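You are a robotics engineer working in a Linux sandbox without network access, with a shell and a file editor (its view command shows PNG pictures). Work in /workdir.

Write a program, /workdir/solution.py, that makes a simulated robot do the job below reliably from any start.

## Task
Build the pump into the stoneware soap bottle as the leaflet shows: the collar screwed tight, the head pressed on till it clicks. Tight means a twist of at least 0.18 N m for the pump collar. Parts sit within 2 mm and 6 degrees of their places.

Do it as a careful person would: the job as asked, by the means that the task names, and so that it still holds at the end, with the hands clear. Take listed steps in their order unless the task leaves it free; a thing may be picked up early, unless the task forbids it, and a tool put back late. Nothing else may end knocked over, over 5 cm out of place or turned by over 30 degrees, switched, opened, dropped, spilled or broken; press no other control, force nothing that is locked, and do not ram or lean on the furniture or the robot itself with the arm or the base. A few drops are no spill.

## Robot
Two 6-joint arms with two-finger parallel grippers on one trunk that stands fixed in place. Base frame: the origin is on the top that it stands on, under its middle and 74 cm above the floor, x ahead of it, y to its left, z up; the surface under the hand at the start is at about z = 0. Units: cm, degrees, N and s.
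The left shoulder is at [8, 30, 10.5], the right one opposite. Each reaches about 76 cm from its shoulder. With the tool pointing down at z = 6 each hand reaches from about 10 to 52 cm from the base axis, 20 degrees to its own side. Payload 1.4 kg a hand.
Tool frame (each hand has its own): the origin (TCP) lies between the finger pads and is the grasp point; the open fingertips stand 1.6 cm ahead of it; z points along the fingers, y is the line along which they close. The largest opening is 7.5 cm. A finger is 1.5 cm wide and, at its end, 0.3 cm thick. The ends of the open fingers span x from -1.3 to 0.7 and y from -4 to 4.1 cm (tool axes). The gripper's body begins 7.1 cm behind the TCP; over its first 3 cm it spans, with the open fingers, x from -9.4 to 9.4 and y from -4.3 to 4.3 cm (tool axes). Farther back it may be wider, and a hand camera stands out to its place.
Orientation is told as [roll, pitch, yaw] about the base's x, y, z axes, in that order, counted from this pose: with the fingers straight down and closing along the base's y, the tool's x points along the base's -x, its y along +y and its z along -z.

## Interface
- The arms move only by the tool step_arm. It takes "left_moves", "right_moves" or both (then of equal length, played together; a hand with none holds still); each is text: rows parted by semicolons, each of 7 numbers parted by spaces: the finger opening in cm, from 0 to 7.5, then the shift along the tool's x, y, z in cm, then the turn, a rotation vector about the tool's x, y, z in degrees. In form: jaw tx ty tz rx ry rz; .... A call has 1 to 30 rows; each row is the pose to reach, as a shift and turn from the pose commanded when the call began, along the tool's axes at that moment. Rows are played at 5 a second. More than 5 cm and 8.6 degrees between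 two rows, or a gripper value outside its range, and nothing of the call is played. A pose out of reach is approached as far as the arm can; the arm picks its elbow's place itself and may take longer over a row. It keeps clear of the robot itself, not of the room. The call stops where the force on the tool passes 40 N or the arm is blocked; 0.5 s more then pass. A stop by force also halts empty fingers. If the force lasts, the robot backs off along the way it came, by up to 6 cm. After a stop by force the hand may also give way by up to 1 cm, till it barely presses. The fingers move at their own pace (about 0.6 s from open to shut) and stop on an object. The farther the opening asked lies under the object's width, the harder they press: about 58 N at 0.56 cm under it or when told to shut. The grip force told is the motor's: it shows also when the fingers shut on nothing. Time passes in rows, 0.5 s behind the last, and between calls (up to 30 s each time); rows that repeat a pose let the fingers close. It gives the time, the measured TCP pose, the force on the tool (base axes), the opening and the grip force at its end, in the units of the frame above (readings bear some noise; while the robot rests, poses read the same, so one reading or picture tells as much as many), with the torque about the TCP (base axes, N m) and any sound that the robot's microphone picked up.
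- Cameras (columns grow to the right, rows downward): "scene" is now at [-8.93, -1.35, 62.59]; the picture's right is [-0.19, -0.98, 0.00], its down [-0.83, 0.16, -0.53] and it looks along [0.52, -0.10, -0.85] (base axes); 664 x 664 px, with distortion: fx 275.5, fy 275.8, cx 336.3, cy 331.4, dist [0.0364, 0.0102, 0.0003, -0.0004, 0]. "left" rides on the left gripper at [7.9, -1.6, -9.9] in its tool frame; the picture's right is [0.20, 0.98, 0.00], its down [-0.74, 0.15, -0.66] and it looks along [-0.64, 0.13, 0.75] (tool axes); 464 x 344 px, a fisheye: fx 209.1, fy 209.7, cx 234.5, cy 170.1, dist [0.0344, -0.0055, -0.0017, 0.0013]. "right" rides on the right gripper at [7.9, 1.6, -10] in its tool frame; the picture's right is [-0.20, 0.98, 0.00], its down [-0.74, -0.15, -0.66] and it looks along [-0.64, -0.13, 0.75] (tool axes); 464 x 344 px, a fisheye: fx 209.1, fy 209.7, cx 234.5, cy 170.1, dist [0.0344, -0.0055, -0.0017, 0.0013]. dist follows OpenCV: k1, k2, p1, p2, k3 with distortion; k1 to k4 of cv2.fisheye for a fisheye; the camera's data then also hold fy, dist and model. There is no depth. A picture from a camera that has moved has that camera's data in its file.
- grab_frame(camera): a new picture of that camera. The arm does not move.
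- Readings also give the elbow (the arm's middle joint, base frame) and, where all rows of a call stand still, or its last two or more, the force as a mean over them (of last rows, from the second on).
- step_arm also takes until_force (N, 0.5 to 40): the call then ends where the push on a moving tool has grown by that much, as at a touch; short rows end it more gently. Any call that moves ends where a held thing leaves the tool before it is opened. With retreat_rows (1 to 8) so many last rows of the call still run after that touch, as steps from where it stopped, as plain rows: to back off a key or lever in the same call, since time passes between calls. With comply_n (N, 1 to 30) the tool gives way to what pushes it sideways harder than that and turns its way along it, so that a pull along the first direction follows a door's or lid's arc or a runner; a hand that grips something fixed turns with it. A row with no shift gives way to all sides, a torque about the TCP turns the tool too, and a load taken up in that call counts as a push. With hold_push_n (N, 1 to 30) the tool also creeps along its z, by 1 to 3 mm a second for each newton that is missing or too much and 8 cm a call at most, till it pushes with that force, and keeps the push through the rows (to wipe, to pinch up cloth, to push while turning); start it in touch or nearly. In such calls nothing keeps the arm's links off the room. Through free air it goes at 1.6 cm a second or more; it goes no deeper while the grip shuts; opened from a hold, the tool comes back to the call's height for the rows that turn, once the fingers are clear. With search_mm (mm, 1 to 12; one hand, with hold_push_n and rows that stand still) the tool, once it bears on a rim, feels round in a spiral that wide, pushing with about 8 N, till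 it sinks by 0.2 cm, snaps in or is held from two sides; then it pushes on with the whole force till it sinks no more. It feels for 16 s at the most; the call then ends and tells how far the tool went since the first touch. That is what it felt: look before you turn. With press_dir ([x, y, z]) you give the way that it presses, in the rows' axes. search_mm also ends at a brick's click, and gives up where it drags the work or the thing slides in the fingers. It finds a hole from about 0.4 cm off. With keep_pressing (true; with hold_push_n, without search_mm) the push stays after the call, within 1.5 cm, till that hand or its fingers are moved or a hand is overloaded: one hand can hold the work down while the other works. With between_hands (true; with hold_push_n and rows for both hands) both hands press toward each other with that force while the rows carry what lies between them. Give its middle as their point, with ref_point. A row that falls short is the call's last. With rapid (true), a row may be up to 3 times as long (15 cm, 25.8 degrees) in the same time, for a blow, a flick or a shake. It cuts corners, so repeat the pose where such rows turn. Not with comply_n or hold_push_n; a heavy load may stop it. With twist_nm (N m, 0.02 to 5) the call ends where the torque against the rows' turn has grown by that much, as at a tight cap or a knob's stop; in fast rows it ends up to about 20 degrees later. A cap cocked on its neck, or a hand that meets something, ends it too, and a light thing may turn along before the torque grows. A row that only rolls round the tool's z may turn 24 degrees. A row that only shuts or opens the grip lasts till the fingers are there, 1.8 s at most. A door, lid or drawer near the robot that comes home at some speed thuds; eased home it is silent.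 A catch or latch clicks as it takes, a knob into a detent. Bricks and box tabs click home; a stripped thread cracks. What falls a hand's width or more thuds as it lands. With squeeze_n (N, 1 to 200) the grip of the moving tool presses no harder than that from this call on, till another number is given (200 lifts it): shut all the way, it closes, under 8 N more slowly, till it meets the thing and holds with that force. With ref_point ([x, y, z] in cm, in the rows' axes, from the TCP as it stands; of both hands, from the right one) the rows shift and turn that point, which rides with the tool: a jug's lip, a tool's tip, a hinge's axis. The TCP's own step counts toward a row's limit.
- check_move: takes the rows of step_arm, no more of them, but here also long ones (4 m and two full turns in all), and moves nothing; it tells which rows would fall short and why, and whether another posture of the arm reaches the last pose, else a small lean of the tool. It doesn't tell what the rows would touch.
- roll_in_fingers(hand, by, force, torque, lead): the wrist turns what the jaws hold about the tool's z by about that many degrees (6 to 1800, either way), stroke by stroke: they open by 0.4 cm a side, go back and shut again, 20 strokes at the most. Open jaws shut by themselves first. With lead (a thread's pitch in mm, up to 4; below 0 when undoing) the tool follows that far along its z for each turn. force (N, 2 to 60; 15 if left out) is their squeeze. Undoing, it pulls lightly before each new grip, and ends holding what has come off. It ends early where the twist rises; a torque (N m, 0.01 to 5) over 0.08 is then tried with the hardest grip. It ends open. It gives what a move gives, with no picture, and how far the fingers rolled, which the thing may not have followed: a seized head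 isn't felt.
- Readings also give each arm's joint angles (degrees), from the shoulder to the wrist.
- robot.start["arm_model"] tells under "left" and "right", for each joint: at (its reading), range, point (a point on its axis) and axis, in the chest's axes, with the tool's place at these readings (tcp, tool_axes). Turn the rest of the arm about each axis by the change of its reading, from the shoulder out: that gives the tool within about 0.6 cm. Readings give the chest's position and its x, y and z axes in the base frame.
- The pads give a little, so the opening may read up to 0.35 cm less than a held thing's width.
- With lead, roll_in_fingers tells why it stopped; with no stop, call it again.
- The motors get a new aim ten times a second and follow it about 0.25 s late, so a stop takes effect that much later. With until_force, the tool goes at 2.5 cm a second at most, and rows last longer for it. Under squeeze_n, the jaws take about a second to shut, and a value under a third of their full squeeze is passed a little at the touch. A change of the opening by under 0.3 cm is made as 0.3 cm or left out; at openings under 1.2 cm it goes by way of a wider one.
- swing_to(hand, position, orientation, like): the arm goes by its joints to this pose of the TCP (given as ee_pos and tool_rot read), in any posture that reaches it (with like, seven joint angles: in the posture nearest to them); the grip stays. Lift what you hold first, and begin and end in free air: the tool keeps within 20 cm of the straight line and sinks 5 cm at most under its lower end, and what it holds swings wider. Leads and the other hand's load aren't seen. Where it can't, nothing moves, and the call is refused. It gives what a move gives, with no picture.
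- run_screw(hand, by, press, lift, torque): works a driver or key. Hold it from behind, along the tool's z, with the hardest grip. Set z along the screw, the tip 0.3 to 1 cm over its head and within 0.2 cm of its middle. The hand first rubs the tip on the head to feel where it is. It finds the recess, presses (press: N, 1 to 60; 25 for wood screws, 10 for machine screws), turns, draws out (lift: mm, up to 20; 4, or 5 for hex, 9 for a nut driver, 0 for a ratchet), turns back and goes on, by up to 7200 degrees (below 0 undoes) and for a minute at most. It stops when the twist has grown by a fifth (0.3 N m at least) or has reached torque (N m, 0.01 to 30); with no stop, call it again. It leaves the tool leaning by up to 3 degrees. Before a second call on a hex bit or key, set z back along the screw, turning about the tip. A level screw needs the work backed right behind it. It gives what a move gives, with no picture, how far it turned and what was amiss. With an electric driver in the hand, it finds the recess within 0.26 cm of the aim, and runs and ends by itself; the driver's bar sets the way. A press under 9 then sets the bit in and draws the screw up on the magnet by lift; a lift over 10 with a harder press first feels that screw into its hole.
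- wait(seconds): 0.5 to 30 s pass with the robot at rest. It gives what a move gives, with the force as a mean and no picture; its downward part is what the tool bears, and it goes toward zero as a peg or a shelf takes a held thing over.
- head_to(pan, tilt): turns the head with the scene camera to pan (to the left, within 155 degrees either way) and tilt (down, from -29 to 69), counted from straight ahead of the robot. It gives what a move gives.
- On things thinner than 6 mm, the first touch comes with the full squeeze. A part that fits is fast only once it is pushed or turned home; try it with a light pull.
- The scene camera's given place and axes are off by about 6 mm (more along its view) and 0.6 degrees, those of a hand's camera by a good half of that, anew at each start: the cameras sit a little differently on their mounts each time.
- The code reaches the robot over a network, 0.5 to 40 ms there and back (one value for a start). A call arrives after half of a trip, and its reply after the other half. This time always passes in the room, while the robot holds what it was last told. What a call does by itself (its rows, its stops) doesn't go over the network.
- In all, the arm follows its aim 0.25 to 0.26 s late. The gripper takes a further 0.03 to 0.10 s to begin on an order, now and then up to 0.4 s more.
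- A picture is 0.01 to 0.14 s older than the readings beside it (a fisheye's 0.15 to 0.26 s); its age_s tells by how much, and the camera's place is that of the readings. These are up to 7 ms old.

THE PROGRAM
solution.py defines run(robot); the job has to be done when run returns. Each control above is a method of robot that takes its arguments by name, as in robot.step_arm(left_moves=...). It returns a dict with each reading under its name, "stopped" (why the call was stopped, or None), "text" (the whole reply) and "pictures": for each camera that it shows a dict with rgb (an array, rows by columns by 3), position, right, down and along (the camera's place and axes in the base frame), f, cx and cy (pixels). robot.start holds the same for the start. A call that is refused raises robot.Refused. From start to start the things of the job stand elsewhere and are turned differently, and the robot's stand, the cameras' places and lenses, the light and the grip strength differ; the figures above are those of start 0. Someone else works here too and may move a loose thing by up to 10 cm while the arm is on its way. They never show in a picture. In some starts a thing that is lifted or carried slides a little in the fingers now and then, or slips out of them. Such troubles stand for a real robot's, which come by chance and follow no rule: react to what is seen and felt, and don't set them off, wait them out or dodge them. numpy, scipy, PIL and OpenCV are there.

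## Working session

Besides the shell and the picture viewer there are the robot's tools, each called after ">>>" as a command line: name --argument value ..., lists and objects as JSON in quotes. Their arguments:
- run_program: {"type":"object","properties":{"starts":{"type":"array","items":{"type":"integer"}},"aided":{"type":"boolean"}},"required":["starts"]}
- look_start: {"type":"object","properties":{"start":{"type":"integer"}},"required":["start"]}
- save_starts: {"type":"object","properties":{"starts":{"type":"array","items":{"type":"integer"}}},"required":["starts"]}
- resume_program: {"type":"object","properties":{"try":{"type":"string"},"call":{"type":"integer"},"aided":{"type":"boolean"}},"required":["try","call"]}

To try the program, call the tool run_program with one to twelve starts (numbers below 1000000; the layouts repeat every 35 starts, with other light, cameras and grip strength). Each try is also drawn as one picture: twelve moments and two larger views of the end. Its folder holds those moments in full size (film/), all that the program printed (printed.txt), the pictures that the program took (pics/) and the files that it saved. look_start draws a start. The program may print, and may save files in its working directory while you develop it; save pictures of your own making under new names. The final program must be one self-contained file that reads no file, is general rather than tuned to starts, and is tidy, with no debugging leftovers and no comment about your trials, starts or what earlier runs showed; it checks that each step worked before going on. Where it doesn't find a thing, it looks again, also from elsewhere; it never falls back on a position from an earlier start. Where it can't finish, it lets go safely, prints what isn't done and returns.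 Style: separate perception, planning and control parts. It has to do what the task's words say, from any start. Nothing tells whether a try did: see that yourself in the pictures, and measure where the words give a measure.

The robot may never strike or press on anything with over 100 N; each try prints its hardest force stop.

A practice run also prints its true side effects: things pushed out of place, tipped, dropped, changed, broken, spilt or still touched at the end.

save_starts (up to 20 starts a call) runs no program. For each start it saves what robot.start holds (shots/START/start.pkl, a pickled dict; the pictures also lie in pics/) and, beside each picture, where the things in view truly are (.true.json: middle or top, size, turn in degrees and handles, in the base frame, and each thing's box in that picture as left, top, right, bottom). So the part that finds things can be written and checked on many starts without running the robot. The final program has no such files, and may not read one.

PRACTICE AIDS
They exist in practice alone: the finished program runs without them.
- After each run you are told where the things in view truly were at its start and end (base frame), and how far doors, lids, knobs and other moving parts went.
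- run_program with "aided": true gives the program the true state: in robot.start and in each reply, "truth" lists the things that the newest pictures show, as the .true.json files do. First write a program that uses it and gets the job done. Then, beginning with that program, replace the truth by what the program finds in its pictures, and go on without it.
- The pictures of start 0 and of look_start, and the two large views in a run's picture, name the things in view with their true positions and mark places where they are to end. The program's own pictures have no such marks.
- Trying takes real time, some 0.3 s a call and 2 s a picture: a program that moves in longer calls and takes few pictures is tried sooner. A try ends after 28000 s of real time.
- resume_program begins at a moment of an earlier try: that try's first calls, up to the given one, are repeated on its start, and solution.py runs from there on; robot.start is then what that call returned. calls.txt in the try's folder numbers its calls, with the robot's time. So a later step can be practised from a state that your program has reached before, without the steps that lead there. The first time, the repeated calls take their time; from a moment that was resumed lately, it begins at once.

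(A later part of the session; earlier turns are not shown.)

```bash
cd /workdir; cat src/36_finder.py
```

```text
# ======================================================================================
# PERCEPTION 3: finding loose things by their colour and silhouette
# ======================================================================================

# A colour is a mean and a deviation of (blueness, greenness, log brightness), counted from the board's.
WHITE = (-0.21, 0.03, 0.08), (0.06, 0.02, 0.35)
GREY = (-0.16, 0.01, -0.3), (0.09, 0.025, 0.5)
BLUE = (0.85, 0.1, -0.8), (0.3, 0.06, 0.4)
BRASS = (-1.0, 0.24, -0.5), (0.35, 0.08, 0.55)
BLACK = (-0.2, 0, -1.6), (0.3, 0.05, 0.45)
BOARD_COLOURS = [((0, 0, 0), (0.035, 0.012, 0.15)), ((0.02, 0, -0.4), (0.06, 0.025, 0.35))]
TABLE_COLOURS = [((0, 0, 0), (0.055, 0.015, 0.13)), ((-0.14, 0.03, -0.4), (0.12, 0.03, 0.3))]
TABLE_TONE = np.array([-0.54, 0.08, 0])
BRINK_COLOUR = (-0.2, 0.03, -0.2), (0.2, 0.03, 0.4)

# tilts: how the thing may lie; discs: its dark holes and even faces, as (height, radius, facing up or down, is a hole)
Looks = namedtuple("Looks", "colour cell tilts discs", defaults=[()])
LOOKS = {BOTTLE: Looks(WHITE, 0.45, [0]), BARREL: Looks(WHITE, 0.2, [87, 180]),
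         COLLAR: Looks(BRASS, 0.18, [0, 25, 90, 180], [(2.93, 0.56, 1, True), (0, 1.5, -1, True)]),
         HEAD: Looks(BRASS, 0.16, [0, 35, 75, 180], [(0, 0.5, -1, True), (2.2, 1.05, 1, False)]),
         PISTON: Looks(BLUE, 0.13, [0, 94, 180]), GASKET: Looks(BLACK, 0.1, [0, 25]),
         BALL: Looks(GREY, 0.1, [0]), SPRING: Looks(GREY, 0.13, [0, 90])}


def tone(rgb):
    red, green, blue = np.moveaxis(np.log(rgb + 8), -1, 0)
    return np.stack([blue - red, green - (red + blue) / 2, (red + green + blue) / 3], -1)


def likelihood(tones, colour):
    mean, deviation = np.array(colour)
    return (1 + (((tones - mean) / deviation) ** 2).sum(-1) / 8) ** -5.5 / deviation.prod()


def skin(kind, spacing):
    """Points just under a thing's surface, about so far apart."""
    axes = [np.arange(low, high, spacing / 2.5) for low, high in zip(kind.shell.min(0) - 0.1, kind.shell.max(0) + 0.1)]
    points = np.stack(np.meshgrid(*axes), -1).reshape(-1, 3)
    depth = -Thing(kind, np.eye(4)).distance(points)
    points = points[(depth > 0.2 * spacing) & (depth < 0.62 * spacing)]
    return points[np.unique((points / spacing).round(), axis=0, return_index=True)[1]].astype(np.float32)


class Window:
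    """A small square of a picture, facing its camera, with each cell's evidence for a kind of thing."""

    def __init__(self, backdrop, kind, middle):
        picture = backdrop.picture
        self.picture, self.eye, self.cell, self.discs = picture, picture.eye, LOOKS[kind].cell, LOOKS[kind].discs
        self.distance = np.linalg.norm(middle - picture.eye)
        self.axes = rot_between(UP, middle - picture.eye)
        self.half = int((1.3 * kind.radius + 1.7) / self.cell)
        steps = np.arange(-self.half, self.half + 1) * self.cell
        points = middle + steps[:, None, None] * self.axes[:, 0] + steps[:, None] * self.axes[:, 1]
        self.evidence = backdrop.evidence(points.reshape(-1, 3), kind)
        self.sharpness = min(1.0, picture.focal[0] / self.distance / 10)
        self.weight = self.sharpness * self.cell ** 2

    def _cells(self, points):
        local = (points - self.eye.astype(np.float32)) @ self.axes.astype(np.float32)
        cells = local[..., :2] * (self.distance / self.cell / local[..., 2:]) + (self.half + 0.5)
        return np.clip(cells, 0, 2 * self.half).astype(int) @ [2 * self.half + 1, 1]

    def silhouettes(self, points):
        """For each set of points, the cells that they cover."""
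        covered = np.zeros((len(points), len(self.evidence)), np.float32)
        covered[np.arange(len(points))[:, None], self._cells(points)] = 1
        return covered

    def _brightness(self, points):
        return tone(self.picture.sample(self.picture.project(points)))[..., 2]

    def scores(self, points, origins, turns):
        """For each way to lie, how well it has its colour in its silhouette and its discs in their places."""
        scores = self.silhouettes(points) @ self.evidence * self.weight
        spokes = CIRCLE[::2] @ turns.transpose(0, 2, 1)
        for height, radius, side, hole in self.discs:
            middles = (origins + height * turns[:, :, 2])[:, None]
            core, inner, rim = (self._brightness(middles + r * spokes) for r in (0.3 * radius, 0.7 * radius, radius + 0.2))
            evidence = self.evidence[self._cells(middles + (radius + 0.2) * hole * spokes)]
            if hole:
                shown = soft(rim - inner - 0.3, 0.25) * (evidence > 0)
            else:
                even = soft(0.06 - np.abs(inner + np.roll(inner, 6, 1) - core - np.roll(core, 6, 1)), 0.03)
                shown = even * soft(np.abs(rim - inner) - 0.08, 0.08) * soft(0.12 - np.abs(inner - core), 0.05)
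            facing = side * (unit(self.eye - middles[:, 0]) * turns[:, :, 2]).sum(1)
            scores += 3 * self.sharpness ** 2 * np.clip(4 * facing - 0.8, 0, 1) * ((shown - 0.35) * (evidence != 0)).mean(1)
        return scores

    def overlap(self, points):
        """How much of one silhouette has the colour, and how much differs, in it and round it."""
        inside = self.silhouettes(points[None])[0]
        size = 2 * int(0.7 / self.cell) + 1
        round_it = cv2.dilate(inside.reshape(2 * self.half + 1, -1), np.ones((size, size))).ravel() - inside
        found, missing = np.maximum(self.evidence, 0), np.maximum(-self.evidence, 0)
        return self.weight * np.array([inside @ found, inside @ missing + round_it @ found, inside.sum()])


def local_median(values, mask, width):
    """The median of the masked values round each cell of a map; where there are none, the median of all."""
    levels = np.linspace(*np.percentile(values[mask], [0.5, 99.5]), 17)
    step = levels[1] - levels[0] + 1e-6
    above = np.clip((values[..., None] - levels) / step + 0.5, 0, 1).astype(np.float32) - 0.5
    votes = cv2.GaussianBlur(above * mask[..., None], (0, 0), width) + 0.03 * above[mask].mean(0)
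    crossing = np.clip(votes[..., :-1] / (votes[..., :-1] - votes[..., 1:] + 1e-9), 0, 1)
    return levels[0] + step * crossing.sum(-1)


class Backdrop:
    """The bare board and table as one picture shows them, under its uneven light."""

    LOW, HIGH, SPACING = np.array([-28.0, -38.0]), np.array([24.0, 38.0]), 0.8

    def __init__(self, room, picture, fallback):
        self.room, self.picture = room, picture
        self.points = self.grid(room, self.SPACING, 0)
        self.tones = tone(picture.sample(picture.project(self.points)))
        self.usual = [np.median(self.tones[mask], 0) if mask.sum() > 100 or fallback is None else fallback.usual[i]
                      for i, mask in enumerate(self._bare())]
        gain = np.clip(TABLE_TONE[0] / (self.usual[1] - self.usual[0])[0], 0.7, 1.6)
        self.gain, self.lights = np.array([gain, gain, 1]), {}

    @classmethod
    def grid(cls, room, spacing, height):
        """Points so high over the board and the table round it."""
        axes = [np.arange(low, high, spacing) for low, high in zip(cls.LOW, cls.HIGH)]
        points = apply(room.board.pose, np.stack(np.meshgrid(*axes, [0], indexing="ij"), -1)[:, :, 0])
        points[..., 2] = room.floor(points) + height
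        return points

    def behind(self, points, skip=None):
        """What lies behind points in the picture: is it board, is it table, is it known at all, and where."""
        room, eye, back = self.room, self.picture.eye, inverse(self.room.board.pose)
        rays = points - eye
        hits = [eye + rays * ((z - eye[2]) / np.minimum(rays[:, 2:], -1e-3)) for z in (BOARD_TOP, 0)]
        top, foot = ((np.abs(apply(back, hit)[:, :2]) - BOARD_HALF).max(1) for hit in hits)
        pixel = np.linalg.norm(rays, axis=1) / self.picture.focal[0]
        hit = np.where(top[:, None] < 0, *hits)
        known = self.picture.sees(points, margin=0.015) & (apply(inverse(room.leaflet), hit)[:, 0] < -pixel)
        known &= (np.hypot(hit[:, 0], hit[:, 1]) > 7.5) & (hit[:, 0] > 0) & (np.abs(hit[:, 1]) < 48)
        known &= (hit[:, 0] > 11) | (np.abs(hit[:, 1]) < 18.5)
        for thing in room.obstacles() + self.picture.bottles:
            if thing.kind is not skip and not isinstance(thing.carrier, Arm):
                known[known] = ~thing.hides(eye, hit[known], 0.1 + np.median(pixel))
        return top < -0.3 - pixel, np.minimum(top, foot) > 0.15 + pixel, known, apply(back, hit)[:, :2]

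    def _bare(self):
        """The cells of the grid that show the board, and those that show the table."""
        *surfaces, known, _ = self.behind(self.points.reshape(-1, 3))
        known &= np.linalg.norm(self.points - self.picture.eye, axis=-1).ravel() < 2.3 * self.picture.eye[2]
        return [(known & surface).reshape(self.points.shape[:2]) for surface in surfaces]

    def light(self, places, width):
        """How board and table differ from their usual tone within about width of these places."""
        if width not in self.lights:
            self.lights[width] = [
                np.stack([local_median(self.tones[..., k] - usual[k], mask, width / self.SPACING) for k in range(3)], -1)
                if mask.sum() > 100 else 0 * self.tones for mask, usual in zip(self._bare(), self.usual)]
        cells = np.clip((places - self.LOW) / self.SPACING, 0, np.array(self.tones.shape[:2]) - 1).round().astype(int)
        return [light[cells[:, 0], cells[:, 1]] * self.gain for light in self.lights[width]]

    def tones_at(self, points):
        return (tone(self.picture.sample(self.picture.project(points))) - self.usual[0]) * self.gain

    def evidence(self, points, kind):
        """For each point: 1 where the picture has a kind's colour, -1 where it shows bare board or table, else 0."""
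        tones, table = self.tones_at(points), (self.usual[1] - self.usual[0]) * self.gain
        on_board, on_table, known, places = self.behind(points, kind)
        lights = self.light(places, 2 + kind.radius * (0.6 if kind is BOTTLE else 0.25))
        bare = sum(there * (likelihood(tones - usual - light, lit) + 0.1 * likelihood(tones - usual, lit)
                            + 0.2 * likelihood(tones - usual - light / 2, shaded))
                   for there, usual, light, (lit, shaded)
                   in zip((~on_table, ~on_board), (0, table), lights, (BOARD_COLOURS, TABLE_COLOURS)))
        brink = 20 * likelihood(tones, BRINK_COLOUR) * ~(on_board | on_table)
        light = np.where(on_table[:, None], lights[1], lights[0])
        own = (likelihood(tones, LOOKS[kind].colour) + likelihood(tones - light, LOOKS[kind].colour)) / 2
        against = 0.5 if kind is SPRING else 1
        return (known * (own / against - bare * against - 0.15) / (own / against + bare + brink + 0.5)).astype(np.float32)


Match = namedtuple("Match", "score fit pose")


def repeats(kind, turns):
    """For each way to lie, how many of those before it are much the same."""
    alike = turns[:, :, 2] @ turns[:, :, 2].T
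    if kind is HEAD:
        alike = np.minimum(alike, turns[:, :, 0] @ turns[:, :, 0].T)
    return np.tril((np.abs(alike) if kind is SPRING else alike) > 0.93, -1).sum(1)


class Finder:
    """Finds out where the loose things are and how they lie."""

    def __init__(self, eyes):
        self.eyes, self.room = eyes, eyes.room
        self.skins = {kind: skin(kind, looks.cell * 1.15) for kind, looks in LOOKS.items()}
        self.latest = {}
        self.letdowns = []  # places where the thing now wanted was not got
        self.random = np.random.default_rng(0)

    def backdrop(self, picture):
        if picture.backdrop is None:
            fallback = self.latest.get(picture.camera, self.latest.get("scene"))
            picture.backdrop = self.latest[picture.camera] = Backdrop(self.room, picture, fallback)
        return picture.backdrop

    def find_leaflet(self, picture):
        """The line where the leaflet stands on the table, behind the board."""
        x, y = np.meshgrid(np.arange(15.5, 30, 0.15), np.arange(-16, 16.1, 1.0))
        points = apply(self.room.board.pose, np.stack([x, y, 0 * x], -1))
        tones = self.backdrop(picture).tones_at(points)
        paper = np.sign(likelihood(tones, GREY) - likelihood(tones - TABLE_TONE, TABLE_COLOURS[0])) * picture.sees(points)
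        lines = [(foot, turn, x - foot + y * np.tan(turn * RAD))
                 for foot in np.arange(16.5, 27, 0.15) for turn in np.arange(-12, 12.1, 1.0)]
        foot, turn, _ = max(lines, key=lambda line: (paper * np.sign(line[2]) * (np.abs(line[2]) < 1.2)).sum())
        self.room.leaflet = self.room.board.pose @ pose([foot - 0.4, 0, 0], rot_z(turn) @ rot_y(20))

    def _resting(self, kind, turns, places):
        """A thing so turned, with its centre over these places, lowered on to what is under it:
        its skins, its origins, and by how far its weight misses its support."""
        centre = self.skins[kind].mean(0)
        points = (self.skins[kind] - centre) @ turns.transpose(0, 2, 1).astype(np.float32)
        points[..., :2] += places[:, None].astype(np.float32)
        gaps = points[..., 2] - self.room.floor(points).astype(np.float32)
        lift = 0.25 * LOOKS[kind].cell - gaps.min(1)
        points[..., 2] += lift[:, None]
        ways = CIRCLE[::3, :2].astype(np.float32)
        props = (points - points.mean(1, keepdims=True))[..., :2] @ ways.T - 5 * np.maximum(gaps + lift[:, None] - 0.15, 0)[..., None]
        return points, np.column_stack([places, lift]) - turns @ centre, np.maximum(-props.max(1).min(1), 0)

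    def matches(self, kind, place, pictures):
        """The ways in which a thing could lie near a place, by how well they fill its colour in the pictures."""
        middle = np.r_[place[:2], self.room.floor(place) + (5 if kind is BOTTLE else 1)]
        windows = [Window(self.backdrop(picture), kind, middle) for picture in pictures]
        tilts, seeds = LOOKS[kind].tilts, []
        for tilt, yaw, spin in itertools.product(tilts, range(0, 360, 30), (90, 270)):
            lying = 0 < tilt < 180
            if kind is HEAD and (lying or spin == 90) or spin == 90 and (lying or yaw < 60):
                seeds.append((0, rot_z(yaw) @ rot_y(tilt) @ rot_z(spin), middle[:2]))
        for scatter, keep in ((1, 36), (0.8, 24), (0.7, 16), (0.6, 12), (0.5, 9), (0.35, 7), (0.25, 5), (0.15, 5), (0.1, 5)):
            noise = self.random.normal(size=(len(seeds), max(16, 150 // len(seeds)), 5)) * scatter
            noise *= self.random.uniform(size=noise.shape) < 0.7
            noise[:, 0] = 0
            twists = noise[..., :3].reshape(-1, 3) * [1, 1, 1.3] * (len(tilts) > 1) * min(14, 35 / kind.radius)
            turns = Rotation.from_rotvec(twists, degrees=True).as_matrix() @ np.repeat([s[1] for s in seeds], noise.shape[1], 0)
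            places = np.repeat([s[2] for s in seeds], noise.shape[1], 0) + noise[..., 3:].reshape(-1, 2) * (0.5 + kind.radius / 8)
            points, origins, toppling = self._resting(kind, turns, places)
            scores = sum(window.scores(points, origins, turns) for window in windows)
            scores = (scores - np.abs(scores) * 0.25 * np.tanh(2 * toppling)).reshape(noise.shape[:2])
            best = scores.argmax(1) + np.arange(len(seeds)) * noise.shape[1]
            best = best[np.argsort(-scores.max(1))]
            best = best[np.argsort(repeats(kind, turns[best]), kind="stable")][:keep]
            seeds = [(scores.flat[i], turns[i], places[i]) for i in best]
        return [Match(scores.flat[i], self._fit(windows, points[i]), pose(origins[i], turns[i])) for i in best]

    @staticmethod
    def _fit(windows, points):
        found, wrong, whole = sum(window.overlap(points) for window in windows)
        return found / (found + wrong + 0.15 * whole)

    def _credit(self, points):
        """Less than 1 near places that have been a letdown."""
        return 0.75 ** sum(np.linalg.norm((points - place)[..., :2], axis=-1) < 1.8 for place in self.letdowns)

    def _places(self, kind, pictures, count=3):
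        """The likeliest places for a thing, each with the pictures that show it best."""
        spacing = 0.8 if kind is BOTTLE else 0.35
        points = Backdrop.grid(self.room, spacing, {BOTTLE: 4.5, GASKET: 0.2}.get(kind, 0.8))
        total, weights = np.zeros((2, *points.shape[:2]))
        shares = []
        for picture in pictures:
            evidence = self.backdrop(picture).evidence(points.reshape(-1, 3), kind).reshape(total.shape)
            sharp = picture.focal[0] * picture.eye[2] / ((points - picture.eye) ** 2).sum(-1)
            total += evidence * sharp
            weights += np.abs(evidence) * sharp
            shares.append(cv2.blur(np.abs(evidence) * sharp, (7, 7)))
        mean = np.maximum(total / (weights + 1.5), 0).astype(np.float32)
        mean = cv2.GaussianBlur(mean, (0, 0), min(kind.radius / 2.2, 2.2 if kind is BOTTLE else 1.5) / spacing)
        mean *= self._credit(points)
        for _ in range(count):
            peak = np.unravel_index(mean.argmax(), mean.shape)
            if mean[peak] < 0.03:
                return
            best = np.argsort([-share[peak] for share in shares])[:3]
            yield points[peak], [pictures[i] for i in best if shares[i][peak] > 0.5]
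            mean[np.linalg.norm((points - points[peak])[..., :2], axis=-1) < max(2, kind.radius)] = 0

    def find(self, kind, pictures):
        """Looks for a thing all over these pictures; tells whether it was found."""
        best = Match(0, 0, None)
        rival = {COLLAR: HEAD, HEAD: COLLAR}.get(kind)
        for place, views in self._places(kind, pictures):
            match = self.matches(kind, place, views)[0] if views else best
            match = match._replace(fit=match.fit * self._credit(place))
            if match.fit > max(0.33, best.fit):
                if rival is None or rival.name in self.room.things or self.matches(rival, place, views)[0].score < match.score:
                    best = match
            if best.fit > 0.6:
                break
        note("found", kind.name, best)
        if best.pose is not None:
            self.room.things.setdefault(kind.name, Thing(kind, best.pose)).pose = best.pose
        return best.pose is not None

    def _skin(self, thing):
        return apply(thing.pose, self.skins[thing.kind]).astype(np.float32)

    def fill(self, thing, pictures):
        """How much of a thing's silhouette has its colour, and how much of it was seen at all."""
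        points = self._skin(thing)
        windows = [Window(self.backdrop(picture), thing.kind, points.mean(0)) for picture in pictures]
        evidence = np.concatenate([window.evidence[window.silhouettes(points[None])[0] > 0] for window in windows])
        return np.maximum(evidence, 0).sum() / (np.abs(evidence).sum() + 1), np.abs(evidence).mean()

    @staticmethod
    def _glitters(ball, picture):
        """Whether the ball's place has the speckled grey of mirroring steel."""
        tones = tone(picture.sample(picture.project(facing_grid(picture, ball.position, [1, 0.1, 0], 6, 6))))
        speckle = np.abs(tones[..., 2] - cv2.GaussianBlur(tones[..., 2], (0, 0), 2.5))
        return np.median(speckle) > 0.04 and np.percentile(tones[..., 0], 15) > -0.22

    def is_there(self, thing, picture):
        fill, seen = self.fill(thing, [picture])
        note("fill", thing.kind.name, fill, seen)
        return fill > 0.4 or seen < 0.25 or (self._glitters(thing, picture) if thing.kind is BALL else thing.support > 0.6)

    def _hover(self, kind, at):
        """How far a thing would be over the board or the table."""
        shell = apply(at, kind.shell)
        return (shell[:, 2] - self.room.floor(shell)).min()

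    def is_perched(self, thing):
        return self._hover(thing.kind, thing.pose) > 0.6

    def _ground(self, thing):
        """Has a thing rest on what is under it, squarely if it nearly does; sets its covariance for a fit."""
        kind, middle = thing.kind, apply(thing.pose, thing.kind.middle)
        lying = kind in (SPRING, COLLAR) and abs(thing.axis[2]) < 0.7
        axis = thing.axis * ([1, 1, 0] if lying else UP)
        square = turned(thing.pose, rot_between(thing.axis, axis), middle)
        square = shifted(square, -UP * self._hover(kind, square))
        foot = apply(square, kind.shell)
        foot = foot[foot[:, 2] < foot[:, 2].min() + 0.05]
        if (angle_between(thing.axis, axis) < (25 if kind in (SPRING, PISTON) else 7)
                and np.mean(foot[:, 2] - self.room.floor(foot) < 0.06) > 0.6):
            thing.pose, doubt = square, spread([0.15, 0.15, 0.03], [0.7, 0.7, 5])
        else:
            thing.pose = shifted(thing.pose, -UP * self._hover(kind, thing.pose))
            doubt = spread([0.15, 0.15, 0.08], min(6, 14 / kind.radius))
        lever = np.hstack([np.eye(6, 3), twists_about(np.eye(3), middle[None], thing.position)])
        thing.cov = lever @ doubt @ lever.T

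    def confirm(self, thing, pictures):
        """Finds out from close pictures how exactly a thing lies. Tells whether that is beyond
        doubt; None if the thing is not there."""
        if self.is_perched(thing):
            thing.cov = spread([0.15, 0.15, 0.04], 1.5)
            return thing.carrier is not None or self.refine(thing, pictures[-1]) or None
        matches = self.matches(thing.kind, self._skin(thing).mean(0), pictures)
        if matches[0].fit < 0.3:
            return None
        tried = []
        for match, repeated in zip(matches, repeats(thing.kind, np.array([match.pose[:3, :3] for match in matches]))):
            if repeated or match.score < 0.8 * matches[0].score:
                continue
            trial, views = Thing(thing.kind, match.pose), [copy.copy(picture) for picture in pictures]
            for reaches in ((5, 3, 2), (3, 2))[:2 * (thing.kind is not BALL)]:
                self._ground(trial)
                fit([trial], views, reaches, self.room.obstacles([thing]))
            tried.append((3 * match.score / matches[0].score + trial.support, trial))
            note("rival", thing.kind.name, match, trial)
        tried.sort(key=lambda pair: -pair[0])
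        thing.pose = tried[0][1].pose
        self._ground(thing)
        standing = abs(thing.axis[2]) > 0.999
        if thing.kind is not BALL:
            self.eyes.measure([thing], pictures, (3, 2, 2))
        clear = len(tried) == 1 or tried[0][0] > tried[1][0] + 0.2 / len(pictures)
        doubtful = thing.kind in (COLLAR, HEAD) and thing.support < 0.5
        return clear and len(pictures) > (not standing) + doubtful

    def refine(self, thing, picture):
        """A last look at a thing whose pose is known well; tells whether it is still there."""
        if thing.kind is not BALL:
            thing.cov = thing.cov + spread(0.04, 0.3)
            self.eyes.measure([thing], [picture], (4, 3, 2))
        return self.is_there(thing, picture)

    def is_inside(self, kind, picture):
        """Whether a picture from above shows the ball or the spring in the barrel. The empty throat
        is black; the ball shows grey inside a black ring, which the spring then covers."""
        bottle = self.room.things["bottle"].pose

        def brightness(middle, radius, share=50):
            return np.percentile(picture.sample(picture.project(apply(bottle, middle + radius * CIRCLE))).mean(-1), share)

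        core = brightness(UP * 7.6, 0.25)
        ring = min(brightness(np.array([x, y, 7.6]), radius, 65) for radius in (0.58, 0.63, 0.68)
                   for x, y in itertools.product(np.arange(-0.2, 0.21, 0.05), repeat=2))
        note("inside", kind, ring / core, core / brightness(UP * 11.79, 0.95))
        return core > 0.15 * brightness(UP * 11.79, 0.95) if kind is BALL else ring > 0.55 * core

    def lodged_spring(self, picture):
        """The pose of a spring that leans out of the barrel and so darkens its rim, seen from above; or None."""
        mouth = apply(self.room.things["barrel"].pose, UP * 10.79)
        rim = picture.sample(picture.project(mouth + 0.95 * CIRCLE)).mean(-1)
        dark = (rim < 0.7 * np.median(rim)) & picture.sees(mouth + 0.95 * CIRCLE, 0.03)
        lean = unit(dark @ CIRCLE)
        return pose(mouth - 0.12 * UP - 0.36 * lean, rot_between(UP, UP + 0.87 * lean)) if dark.sum() > 2 else None

    def askew(self, part, upright, mouth, pictures):
        """The pose of a part that has tipped about a mouth from this upright pose, and stuck there; or None."""
        best = None
        for tilt, way in itertools.product((15, 30, 45), CIRCLE[::3]):
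            trial = Thing(part.kind, turned(upright, rot(way * tilt), mouth), spread(0.25, 7))
            fit([trial], [copy.copy(picture) for picture in pictures], (10, 4, 2), self.room.obstacles([part]))
            if trial.points > 60 and (best is None or trial.support > best.support):
                best = trial
        note("askew", best and best.support)
        return best.pose if best and best.support > 0.55 else None

    def _outlined_bottle(self, picture, doubt, reaches):
        """A copy of the bottle, fitted to its edges in a picture."""
        bottle = self.room.things["bottle"]
        trial = Thing(BOTTLE, pose([*bottle.position[:2], self.room.floor(bottle.position)]), spread([doubt, doubt, 0.01], 0.1))
        fit([trial], [copy.copy(picture)], reaches, self.room.obstacles([bottle]))
        trial.support *= trial.points > 25
        return trial

    def find_bottle(self, picture, least=0.4):
        """Looks for the bottle all over a picture; tells whether that much of its outline was found."""
        if not self.find(BOTTLE, [picture]):
            return False
        trial = self._outlined_bottle(picture, 0.7, (8, 3, 2))
        self.room.things["bottle"].pose = trial.pose
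        return trial.support > least

    def bottle_has_moved(self):
        """Looks at the bottle with the scene camera, and follows it if someone has moved it."""
        bottle, picture = self.room.things["bottle"], self.eyes.look("scene")
        before, support = bottle.pose, self._outlined_bottle(picture, 0.15, (2, 2)).support
        if (support < 0.6 and self.find_bottle(picture, max(0.55, support + 0.15))
                and np.linalg.norm(bottle.position - before[:3, 3]) > 0.8):
            return True
        bottle.pose = before
        return False
```

```bash
cd /workdir; cat src/44_grasps.py; cat src/40_planning.py
```

```text
# ======================================================================================
# PLANNING 2: the steps of the leaflet, and how to take hold of each part for them
# ======================================================================================

PAD = np.array([0.05, 0, 1.0])  # the middle of a fingertip
PAD_CORNERS = np.array([[0.65, 0, 1.6], [-0.55, 0, 1.6]])


def backed(tool, distance):
    return tool @ pose([0, 0, -distance])


class Pinch:
    """A grip across a part at some height on it. The fingers come from its top (or from its
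    bottom) and reach past that height by `overhang`. On rubber they shut no further than `jaw`."""

    def __init__(self, height, width, overhang, squeeze, from_below=False, jaw=0.0):
        self.point, self.width, self.overhang, self.squeeze, self.jaw = UP * height, width, overhang, squeeze, jaw
        self.frame = pose(self.point, rot_x(180 * from_below))

    def hold(self, spin, lean):
        """The tool's pose in the part's frame."""
        axes = tool_axes(spin, lean)
        down = -axes[2]
        pad = PAD + UP * max(0, 0.6 - 0.36 * self.width)
        pad = pad + down * (((PAD_CORNERS - pad) @ down).max() - self.overhang)
        return self.frame @ pose(-axes @ pad, axes)


class Step:
    """A part's way into the bottle. Heights are those of its origin over the bottle's foot.

    pinches: the grips for putting it in, the best first; spare: a grip that leaves room for those.
    guide: the thing that it is lined up with. gates: where it is lined up on the way down, as
    (height, point of the part to centre, tolerance). rim: where it meets a tight opening, if any."""

    def __init__(self, kind, pinches, spare, guide, gates, rim, release, seat):
        self.kind, self.name, self.pinches, self.pinch, self.spare = kind, kind.name, pinches, pinches[0], spare
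        self.guide, self.gates, self.rim, self.release, self.seat = guide, gates, rim, release, seat


HOVER = 0.5  # a part is lined up this far over a tight opening
STEPS = [
    Step(GASKET, [Pinch(0.14, 2.92, overhang, 3, jaw=2.62) for overhang in (0.38, 0.07)],
         Pinch(0.14, 2.92, 0.38, 3, True, 2.62), "bottle", [(11.7, 0, 0.3), (10.76, 0, 0.08)], None, 10.76, 10.43),
    Step(BARREL, [Pinch(9.85, 2.9, 0.55, 15)], Pinch(7.2, 2.14, 0.8, 15, True), "bottle",
         [(12.3, 0, 0.4), (5.5, 5.5, 0.15), (3.8, 6.6, 0.15)], None, 2.2, 1.0),
    Step(BALL, [Pinch(0, 1.2, 0.4, 6)], Pinch(0, 1.2, 0.3, 6, True), "barrel",
         [(13.5, 0, 0.4), (12.5, 0, 0.2)], None, 12.5, 7.6),
    Step(SPRING, [Pinch(1.7, 1.45, 0.55, 4)], Pinch(0.45, 1.45, 0.5, 4, True), "barrel",
         [(13.2, 0, 0.35)], (11.79, 0, 0.07), 11.0, 8.3),
    Step(PISTON, [Pinch(3.0, 0.98, 0.8, 10)], Pinch(0.45, 1.49, 0.5, 10, True), "barrel",
         [(13.2, 0, 0.35)], (11.79, 0, 0.06), 10.75, 10.45),
    Step(COLLAR, [Pinch(1.6, 3.76, 0.85, 20)], Pinch(0.6, 3.76, 0.6, 20, True), "piston",
         [(15.3, 0, 0.35), (13.0, 2.3, 0.3)], (11.75, 2.3, 0.06), 10.7, 10.14),
    Step(HEAD, [Pinch(1.6, 2.56, 0.6, 20)], Pinch(0.42, 1.7, 0.45, 20, True), "piston",
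         [(15.4, 0, 0.3)], (14.0, 0, 0.06), 13.0, 13.0)]
COLLAR_TIGHT, THREAD_PITCH = 9.22, 0.3
BODY_PINCH = Pinch(6, 5.8, 0.6, 28)

Way = namedtuple("Way", "cost hand pinch hold opening rise")
Handover = namedtuple("Handover", "cost pinch hold place")
Strokes = namedtuple("Strokes", "cost hand lean spin angle")


class Grasps:
    """Chooses hand, direction and lean of a grip so that both ends of a carry are within reach."""

    SPINS, LEANS = np.arange(0, 360, 15), np.arange(-120, 121, 7.5)

    def __init__(self, planner):
        self.planner, self.room, self.arms = planner, planner.room, planner.arms

    def strain(self, hand, tools, gap, skip=(), need=0.35):
        """How awkward the worst of these poses is; infinite if one can't be taken."""
        postures = [self.planner.joints(hand, tool, 3) for tool in tools]
        if any(q is None for q in postures):
            return np.inf
        worst = 0
        for q in postures:
            room = self.planner.clearance(hand, q, gap, skip, others=(), loaded=False)
            if room < need:
                return np.inf
            worst = max(worst, max(0, 12 - self.planner.margin(hand, q)) / 6 + max(0, -42 - q[2]) / 8
                        + 4 * max(0, need + 0.35 - room) + self.planner.crowding(hand, q))
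        return worst

    @staticmethod
    def fits(hand, kind, pinch, hold):
        """Whether the fingers can shut on a part without meeting it anywhere else."""
        part = Thing(kind, inverse(hold))
        return apply(part.pose, pinch.point)[2] < 1.55 and all((part.distance(spheres[:, :3]) - spheres[:, 3]).min() > least for spheres, least in
                   ((gripper_spheres(hand, pinch.width), -0.06), (gripper_spheres(hand, pinch.width + 1.2), 0.25)))

    def taking(self, hand, thing, pinch, hold, cost, need):
        """The way to take a part with this hold, or None. From its side the grip may be a shallower one."""
        way = self._taking(hand, thing, pinch, hold, cost, need)
        if way is None and abs(hold[2, 2]) < 0.5:
            way = self._taking(hand, thing, pinch, backed(hold, 0.22), cost + 1, need)
        return way

    def _taking(self, hand, thing, pinch, hold, cost, need):
        tool = thing.pose @ hold
        if tool[2, 2] > -0.4 or self.planner.joints(hand, tool, 3) is None or not self.fits(hand, thing.kind, pinch, hold):
            return None
        top = apply(thing.pose, thing.kind.shell)[:, 2].max()
        rise = max(2.2, top - apply(tool, PAD_CORNERS)[:, 2].min() + 1.2)
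        cost += abs(tool[2, 1]) * 4 + angle_between(tool[:3, 2], -UP) / 90
        for spare, narrow in ((1.3, 0), (0.8, 1.0)):
            opening = pinch.width + spare
            spheres = gripper_spheres(hand, opening)
            if (thing.distance(apply(shifted(tool, UP * 0.25 * rise), spheres[:, :3])) - spheres[:, 3]).min() < 0.1:
                continue
            strain = self.strain(hand, [shifted(tool, UP * rise * share) for share in (0, 0.4, 1)], opening, [thing], need)
            if strain < np.inf:
                return Way(cost + strain + narrow, hand, pinch, hold, opening, rise)
        return None

    def fitting(self, hand, step, hold):
        """The least strain of bringing a part held thus into the bottle, and the part's turn for it."""
        foot = self.room.things["bottle"].position
        heights = step.release + 0.7, step.gates[0][0] + 1.5
        return min((self.strain(hand, [pose(foot + UP * z, rot_z(spin)) @ hold for z in heights],
                                step.pinch.width + 1, [self.room.things[step.name]]), spin)
                   for spin in self.SPINS - heading(-hold[:3, 1]) + 90)

    def _fittings(self, hand, step, pinch):
        return {lean: self.fitting(hand, step, pinch.hold(0, lean))[0] if abs(lean) <= 90 else np.inf
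                for lean in self.LEANS}

    def way(self, step, thing):
        """The best way to take a loose part, with less room to spare if it has to be; or None.
        Either end of a lying spring may count as its top."""
        lies = [thing.pose]
        if thing.kind is SPRING and abs(thing.axis[2]) < 0.5:
            lies.append(thing.pose @ pose(2 * SPRING.middle, rot_x(180)))
        for need in (0.35, 0.08):
            options = []
            for lie in lies:
                thing.pose = lie
                options.append((self._way(step, thing, need), lie))
            way, thing.pose = min(options, key=lambda option: option[0].cost if option[0] else np.inf)
            if way:
                return way
        return None

    def _way(self, step, thing, need):
        """Straight into the bottle if it can be, else by a handover."""
        best = None
        for pinch in step.pinches:
            for hand in SIDE:
                for (lean, strain), spin in itertools.product(self._fittings(hand, step, pinch).items(), self.SPINS):
                    way = strain < np.inf and self.taking(hand, thing, pinch, pinch.hold(spin, lean), strain, need)
                    if way and (best is None or way.cost < best.cost):
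                        best = way
            if best and best.cost < 5.5:
                return best
        spares = [self.taking(hand, thing, pinch, pinch.hold(spin, lean), 3 if pinch is step.spare else 6, need)
                  for hand, pinch, lean, spin in itertools.product(SIDE, (step.spare, *step.pinches), self.LEANS, self.SPINS)]
        for way in sorted(filter(None, spares), key=lambda way: way.cost)[:12]:
            if best and best.cost < way.cost:
                break
            plan = self.handover(step, way.hand, way.pinch, way.hold)
            if plan and (best is None or way.cost + plan.cost < best.cost):
                best = way._replace(cost=way.cost + plan.cost)
                if plan.cost < 2.5:
                    break
        return best

    def handover(self, step, giver, grip, hold):
        """How the other hand can take a part over in the air, with the other of its two pinches; or None."""
        taker, pinch = OTHER[giver], step.pinch if grip is step.spare else step.spare
        fittings = dict.fromkeys(self.LEANS, 0) if pinch is step.spare else self._fittings(taker, step, pinch)

        def gripper(hand, tool, gap):
            spheres = gripper_spheres(hand, gap)
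            return np.column_stack([apply(tool, spheres[:, :3]), 1.25 * spheres[:, 3]])

        giving, options = np.vstack([gripper(giver, hold, grip.width + gap) for gap in (0, 0.8)]), []
        for lean, spin in itertools.product(self.LEANS, self.SPINS):
            new = pinch.hold(spin, lean)
            if fittings[lean] < np.inf and self.fits(taker, step.kind, pinch, new):
                apart = min(spheres_apart(giving, gripper(taker, new, pinch.width + gap)) for gap in (0, 1.2))
                if apart > 0.15:
                    options.append((fittings[lean] + 6 * max(0, 0.55 - apart), new))
        options, best, random = sorted(options, key=lambda option: option[0])[:40], None, self.planner.random
        held = [self.room.things[step.name]]
        for _ in range(2500 if options else 0):
            axes = tool_axes(random.uniform(0, 360), random.uniform(0, 100)) @ rot_z(random.uniform(0, 360))
            tool = pose(random.uniform([20, -14, 10], [40, 14, 24]), axes)
            if self.planner.joints(giver, tool, 8) is None:
                continue
            place, giving = tool @ inverse(hold), None
            for cost, new in (options[i] for i in random.permutation(len(options))[:12]):
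                cost += tool[2, 3] / 25
                if best and cost > best.cost or self.planner.joints(taker, place @ new, 8) is None:
                    continue
                giving = self.strain(giver, [tool, backed(tool, 4)], grip.width, held, 3) if giving is None else giving
                cost += giving + self.strain(taker, [place @ new, backed(place @ new, 4)], pinch.width + 1, held, 3)
                if cost < (best.cost if best else np.inf) and self._arms_apart({giver: tool, taker: place @ new}):
                    best = Handover(cost, pinch, new, place)
            if best and best.cost < options[0][0] + 0.9:
                break
        return best

    def _arms_apart(self, tools):
        a, b = (self.arms[hand].figure(self.planner.joints(hand, tool)) for hand, tool in tools.items())
        return min(spheres_apart(a.links, b.spheres), spheres_apart(b.links, a.spheres)) > 2.5

    def setting_down(self, hand, thing):
        """The tool's pose that has a held part on a free spot of the board, upright if it can stand."""
        random, best = self.planner.random, (np.inf, None)
        for attempt in range(600):
            lie = rot_y(90) @ rot_z(random.uniform(0, 360)) if thing.kind is BARREL or attempt > 300 else np.eye(3)
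            at = pose(apply(self.room.board.pose, random.uniform(-1, 1, 3) * [9, 15, 0]), rot_z(random.uniform(0, 360)) @ lie)
            tool = at @ inverse(thing.seat)
            points = np.vstack([apply(at, thing.kind.shell), apply(tool, PAD_CORNERS)])
            lift = UP * (BOARD_TOP + 0.1 - points[:, 2].min())
            if min(other.distance(points + lift).min() for other in self.room.obstacles([thing])) > 3:
                cost = self.strain(hand, [shifted(tool, lift + UP * z) for z in (0, 4)], self.arms[hand].gap + 1, [thing], 0.3)
                best = min(best, (cost, shifted(tool, lift)), key=lambda option: option[0])
            if best[0] < 1.5 + attempt / 60:
                break
        return best[1]

    def _collar_grips(self, hand, step, lean):
        """For each direction from which a hand can grip the collar: the strain and the joint angles."""
        collar, table = self.room.things[step.name], {}
        for spin in self.SPINS:
            tool = pose(collar.position) @ step.pinch.hold(spin, lean)
            low = shifted(tool, UP * (COLLAR_TIGHT - apply(inverse(self.room.things["bottle"].pose), collar.position)[2]))
            strain = self.strain(hand, [low, backed(tool, 4)], step.pinch.width + 1.3, need=0.3)
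            if strain < np.inf:
                table[spin] = strain, self.planner.joints(hand, tool, -5)
        return table

    def _strokes(self, hand, step, lean, longest):
        table = self._collar_grips(hand, step, lean)
        for spin, (worst, here) in table.items():
            for angle in range(15, longest + 1, 15):
                strain, there = table.get((spin - angle) % 360, (np.inf, here + 99))
                if np.abs(there - here).max() > 40:
                    break
                worst, here = max(worst, strain), there
                yield Strokes(worst + 2 * longest / angle, hand, lean, spin, angle)

    def spinning(self, step):
        """The best way to run the collar down from above, in long strokes; or None."""
        plans = [plan for hand in SIDE for lean in self.LEANS[abs(self.LEANS) < 50]
                 for plan in self._strokes(hand, step, lean, 120)]
        return min(plans, key=lambda plan: plan.cost + abs(plan.lean) / 15, default=None)

    def tightening(self, step):
        """Short strokes for one hand, and the pose in which the other holds the bottle against them; or None."""
        foot, collar = self.room.things["bottle"].position, self.room.things[step.name].position
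        best = np.inf, None
        for hand, holder in OTHER.items():
            holds = []
            for height, lean, spin in itertools.product((5.5, 7.0), np.arange(-85, 86, 10), self.SPINS):
                axes = tool_axes(spin, lean)
                tool = pose(foot + UP * height - axes @ PAD, axes)
                strain = self.strain(holder, [tool, backed(tool, 5)], 7.5, need=0.45)
                if strain < np.inf:
                    spheres = self.arms[holder].figure(self.planner.joints(holder, tool), 7.0).spheres
                    holds.append((strain, tool, spheres[spheres[:, 3] > 0.3]))
            holds.sort(key=lambda hold: hold[0])
            plans = [plan for lean in np.arange(-80, 81, 10) for plan in self._strokes(hand, step, lean, 30)]
            for plan in sorted(plans):
                if not holds or plan.cost + holds[0][0] > best[0]:
                    break
                tools = [pose(collar) @ step.pinch.hold(plan.spin - turn, plan.lean) for turn in (0, plan.angle)]
                swept = np.vstack([self.arms[hand].figure(self.planner.joints(hand, tool, -5), 5).spheres
                                   for tool in (*tools, *[backed(tool, 4) for tool in tools])])
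                for strain, tool, spheres in holds:
                    if plan.cost + strain > best[0]:
                        break
                    apart = spheres_apart(swept, spheres)
                    cost = plan.cost + strain + 2 * max(0, 2.2 - apart)
                    if apart > 1.2 and cost < best[0]:
                        best = cost, (plan, tool)
        return best[1]


# ======================================================================================
# PLANNING 1: what is in the way, routes round it, and places to look from
# ======================================================================================


class Room:
    """All that is known to stand on the table."""

    FLOOR_ALLOWANCE = 0.3  # the fingers may come this much nearer to what things rest on

    def __init__(self, board):
        self.board = board
        self.fixtures = [Thing(kind, board.pose @ pose([*at, BOARD_TOP]), spread(0, 0)) for kind, at in FIXTURES]
        self.things = {}
        self.built, self.steadied = ["bottle"], None
        self.leaflet = board.pose @ pose([17.5, 0, 0], rot_y(20))

    def expect_on_peg(self, kind):
        self.things[kind.name] = Thing(kind, pose(apply(self.board.pose, PEG_SEATS[kind])))

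    def obstacles(self, skip=()):
        return [thing for thing in (*self.fixtures, *self.things.values()) if thing not in skip]

    def floor(self, points):
        """Height of the board or the table under these points."""
        return BOARD_TOP * (np.abs(apply(inverse(self.board.pose), points)[..., :2]) < BOARD_HALF).all(-1)

    def clearance(self, spheres, skip=()):
        centres, radii = spheres[:, :3], spheres[:, 3]
        gaps = np.minimum(centres[:, 2], self.board.distance(centres)) + self.FLOOR_ALLOWANCE
        gaps = np.minimum(gaps, -apply(inverse(self.leaflet), centres)[:, 0])
        gaps = np.minimum(gaps, np.hypot(centres[:, 0], centres[:, 1]) - 5.5)
        gaps = np.minimum(gaps, np.maximum(47 - np.abs(centres[:, 1]), centres[:, 2] - 28))
        foot = np.hypot(centres[:, 0] - 6, np.abs(centres[:, 1]) - 30)
        gaps = np.minimum(gaps, np.maximum(foot - 7.5, centres[:, 2] - 15))
        least = (gaps - radii).min()
        for thing in self.obstacles(skip):
            middle = apply(thing.pose, thing.kind.middle)
            near = np.linalg.norm(centres - middle, axis=1) - radii - thing.kind.radius < min(least, 4)
            if near.any():
                least = min(least, (thing.distance(centres[near]) - radii[near]).min())
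        return min(least, 4)


def spheres_apart(a, b):
    return (cdist(a[:, :3], b[:, :3]) - a[:, 3:] - b[:, 3]).min()


class Planner:
    """Finds postures and routes. Joint angles here are true ones, not readings."""

    def __init__(self, room, arms):
        self.room, self.arms = room, arms
        self.random = np.random.default_rng(0)

    def margin(self, hand, q):
        """Degrees to the nearest end of a joint's range."""
        return -99.0 if q is None else joint_margin(q - self.arms[hand].calibration.values[12:18])

    def joints(self, hand, tool, margin=2.0):
        q = backward(hand, inverse(self.arms[hand].base) @ tool)
        return q if self.margin(hand, q) >= margin else None

    def clearance(self, hand, q, gap=None, skip=(), others=None, loaded=True):
        """The least distance of an arm from anything; others are figures in place of the other arm."""
        arm = self.arms[hand]
        figure = arm.figure(q, gap, loaded)
        least = min(self.room.clearance(figure.spheres, (arm.held, *skip)),
                    spheres_apart(figure.spheres[:-len(figure.links)], figure.upper_arm[:-1]))
        for other in [self.arms[OTHER[hand]].standing] if others is None else others:
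            if least > 0:
                least = min(least, spheres_apart(figure.spheres, np.vstack([other.spheres, other.upper_arm])) - 0.8)
        return least

    def crowding(self, hand, q):
        """A cost for coming near anything with more than the fingertips."""
        arm = self.arms[hand]
        spheres = Figure(hand, arm.base, q, 3).spheres
        return max(0, 1.8 - self.room.clearance(spheres[spheres[:, 3] > 0.7], [arm.held]))

    def route(self, hand, goal, need=2.0):
        """Joint angles to pass on the way to goal, or None. Near its ends a route may be as tight as they are."""
        start = self.arms[hand].angles

        def lowest(q):
            spheres = self.arms[hand].figure(q).spheres
            return (spheres[:, 2] - spheres[:, 3]).min()

        ends = np.array([start, goal])
        tight = np.array([min(self.clearance(hand, end), need) - 0.25 for end in ends])
        low = np.array([lowest(end) - 0.5 for end in ends])

        def roomy(q):
            away = sweep(q - ends)
            return (lowest(q) >= min(3.2 * need, *(low + 0.12 * away))
                    and self.clearance(hand, q) >= min(need, *(tight + 0.06 * away)))

        def open_way(a, b):
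            shares = np.linspace(0, 1, int(sweep(b - a) / 2.0) + 3)[1:-1]
            return all(roomy(a + share * (b - a)) for share in self.random.permutation(shares))

        if open_way(start, goal):
            return [goal]
        trees = [[start]], [[goal]]
        for attempt in range(400):
            share = np.clip(self.random.uniform(-0.3, 1.3), 0, 1)
            scatter = self.random.uniform(0.2, 1) * min(28, 7 + attempt / 5)
            via = start + (goal - start) * share + scatter * (self.random.normal(size=6) - [0, 0.8, 0.8, 0, 0, 0])
            if self.margin(hand, via) < 3 or not roomy(via):
                continue
            ways = []
            for tree in trees:
                near = [tree[0], *sorted(tree[1:], key=lambda way: np.abs(way[-1] - via).sum())[:2]]
                way = next((way + [via] for way in near if open_way(way[-1], via)), None)
                if way:
                    tree.append(way)
                    ways.append(way)
            if len(ways) == 2:
                return ways[0][1:] + ways[1][-2::-1]
        return None

    def _posture_looking(self, hand, eye, target):
        """A random posture with the camera at eye and the target in the free part of its picture."""
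        mount = self.arms[hand].calibration.mount
        ray = mount[:3, :3] @ rot_y(self.random.uniform(-28, 28)) @ rot_x(self.random.uniform(8, 28)) @ UP
        sight = unit(target - eye)
        turn = rot(sight * self.random.uniform(-180, 180)) @ rot_between(ray, sight)
        return self.joints(hand, pose(eye - turn @ mount[:3, 3], turn), 4)

    def lookouts(self, hand, target, distances, elevations, need=1.5, count=25, tries=1500, avoid=None):
        """Up to count postures, each with its camera's place, that look at a target. They keep
        clear of the other arm: as it stands, or else in all the figures given."""
        found = []
        for _ in range(tries):
            way = rot_z(self.random.uniform(-180, 180)) @ rot_y(-self.random.uniform(*elevations))
            eye = target + way[:, 0] * self.random.uniform(*distances)
            q = self._posture_looking(hand, eye, target)
            if q is not None and q[2] > -48 and self.clearance(hand, q, others=avoid) >= need:
                found.append((q, eye))
                if len(found) == count:
                    break
        return found

    def view(self, hand, q, points, screens=()):
        """Which points the camera of a hand in this posture would show."""
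        figure = self.arms[hand].figure(q)
        camera = figure.tool @ self.arms[hand].calibration.mount
        rays = unit(apply(inverse(camera), points))
        seen = (np.abs(rays[:, 1]) < 0.66) & (rays[:, 2] > 0.55)
        for screen in (figure, *screens):
            seen &= ~screen.hides(camera[:3, 3], points)
        return seen

    def post(self, hand, mouth, tall, figures):
        """A posture from which a hand watches, from the side, how the other one (in these figures)
        brings a part that tall to the mouth; or None."""
        worker = self.arms[OTHER[hand]]
        ring = mouth + np.array([rot_z(turn)[:, 0] * 0.9 + UP * z for turn in range(0, 360, 45)
                                 for z in (-0.5, 0, 0.6, 0.6 * tall)])
        own = unit(((figures[-1].tool @ worker.calibration.mount)[:3, 3] - mouth) * [1, 1, 0])

        def worth(spot):
            q, eye = spot
            sight = unit(eye - mouth)
            return ((0.2 + abs(np.cross(own, sight)[2])) * (1 - sight[2] ** 2) / max(11, np.linalg.norm(eye - mouth))
                    * self.view(hand, q, ring, figures[-1:]).mean() ** 3 / (1 + sweep(q - self.arms[hand].angles) / 400))

        spots = self.lookouts(hand, mouth + UP * tall / 4, (9 + tall / 2, 15 + tall / 2), (10, 45), 2.2, 30, 2500, figures)
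        spots += self.lookouts(hand, mouth + UP * tall / 4, (15, 26), (10, 60), 2.2, 31 - len(spots), 1500, figures)
        return max(spots, key=worth)[0] if spots else None

    def rest(self, hand):
        return self.joints(hand, pose([27, 31 * SIDE[hand], 19], tool_axes(-12 * SIDE[hand], 22)), -10)
```

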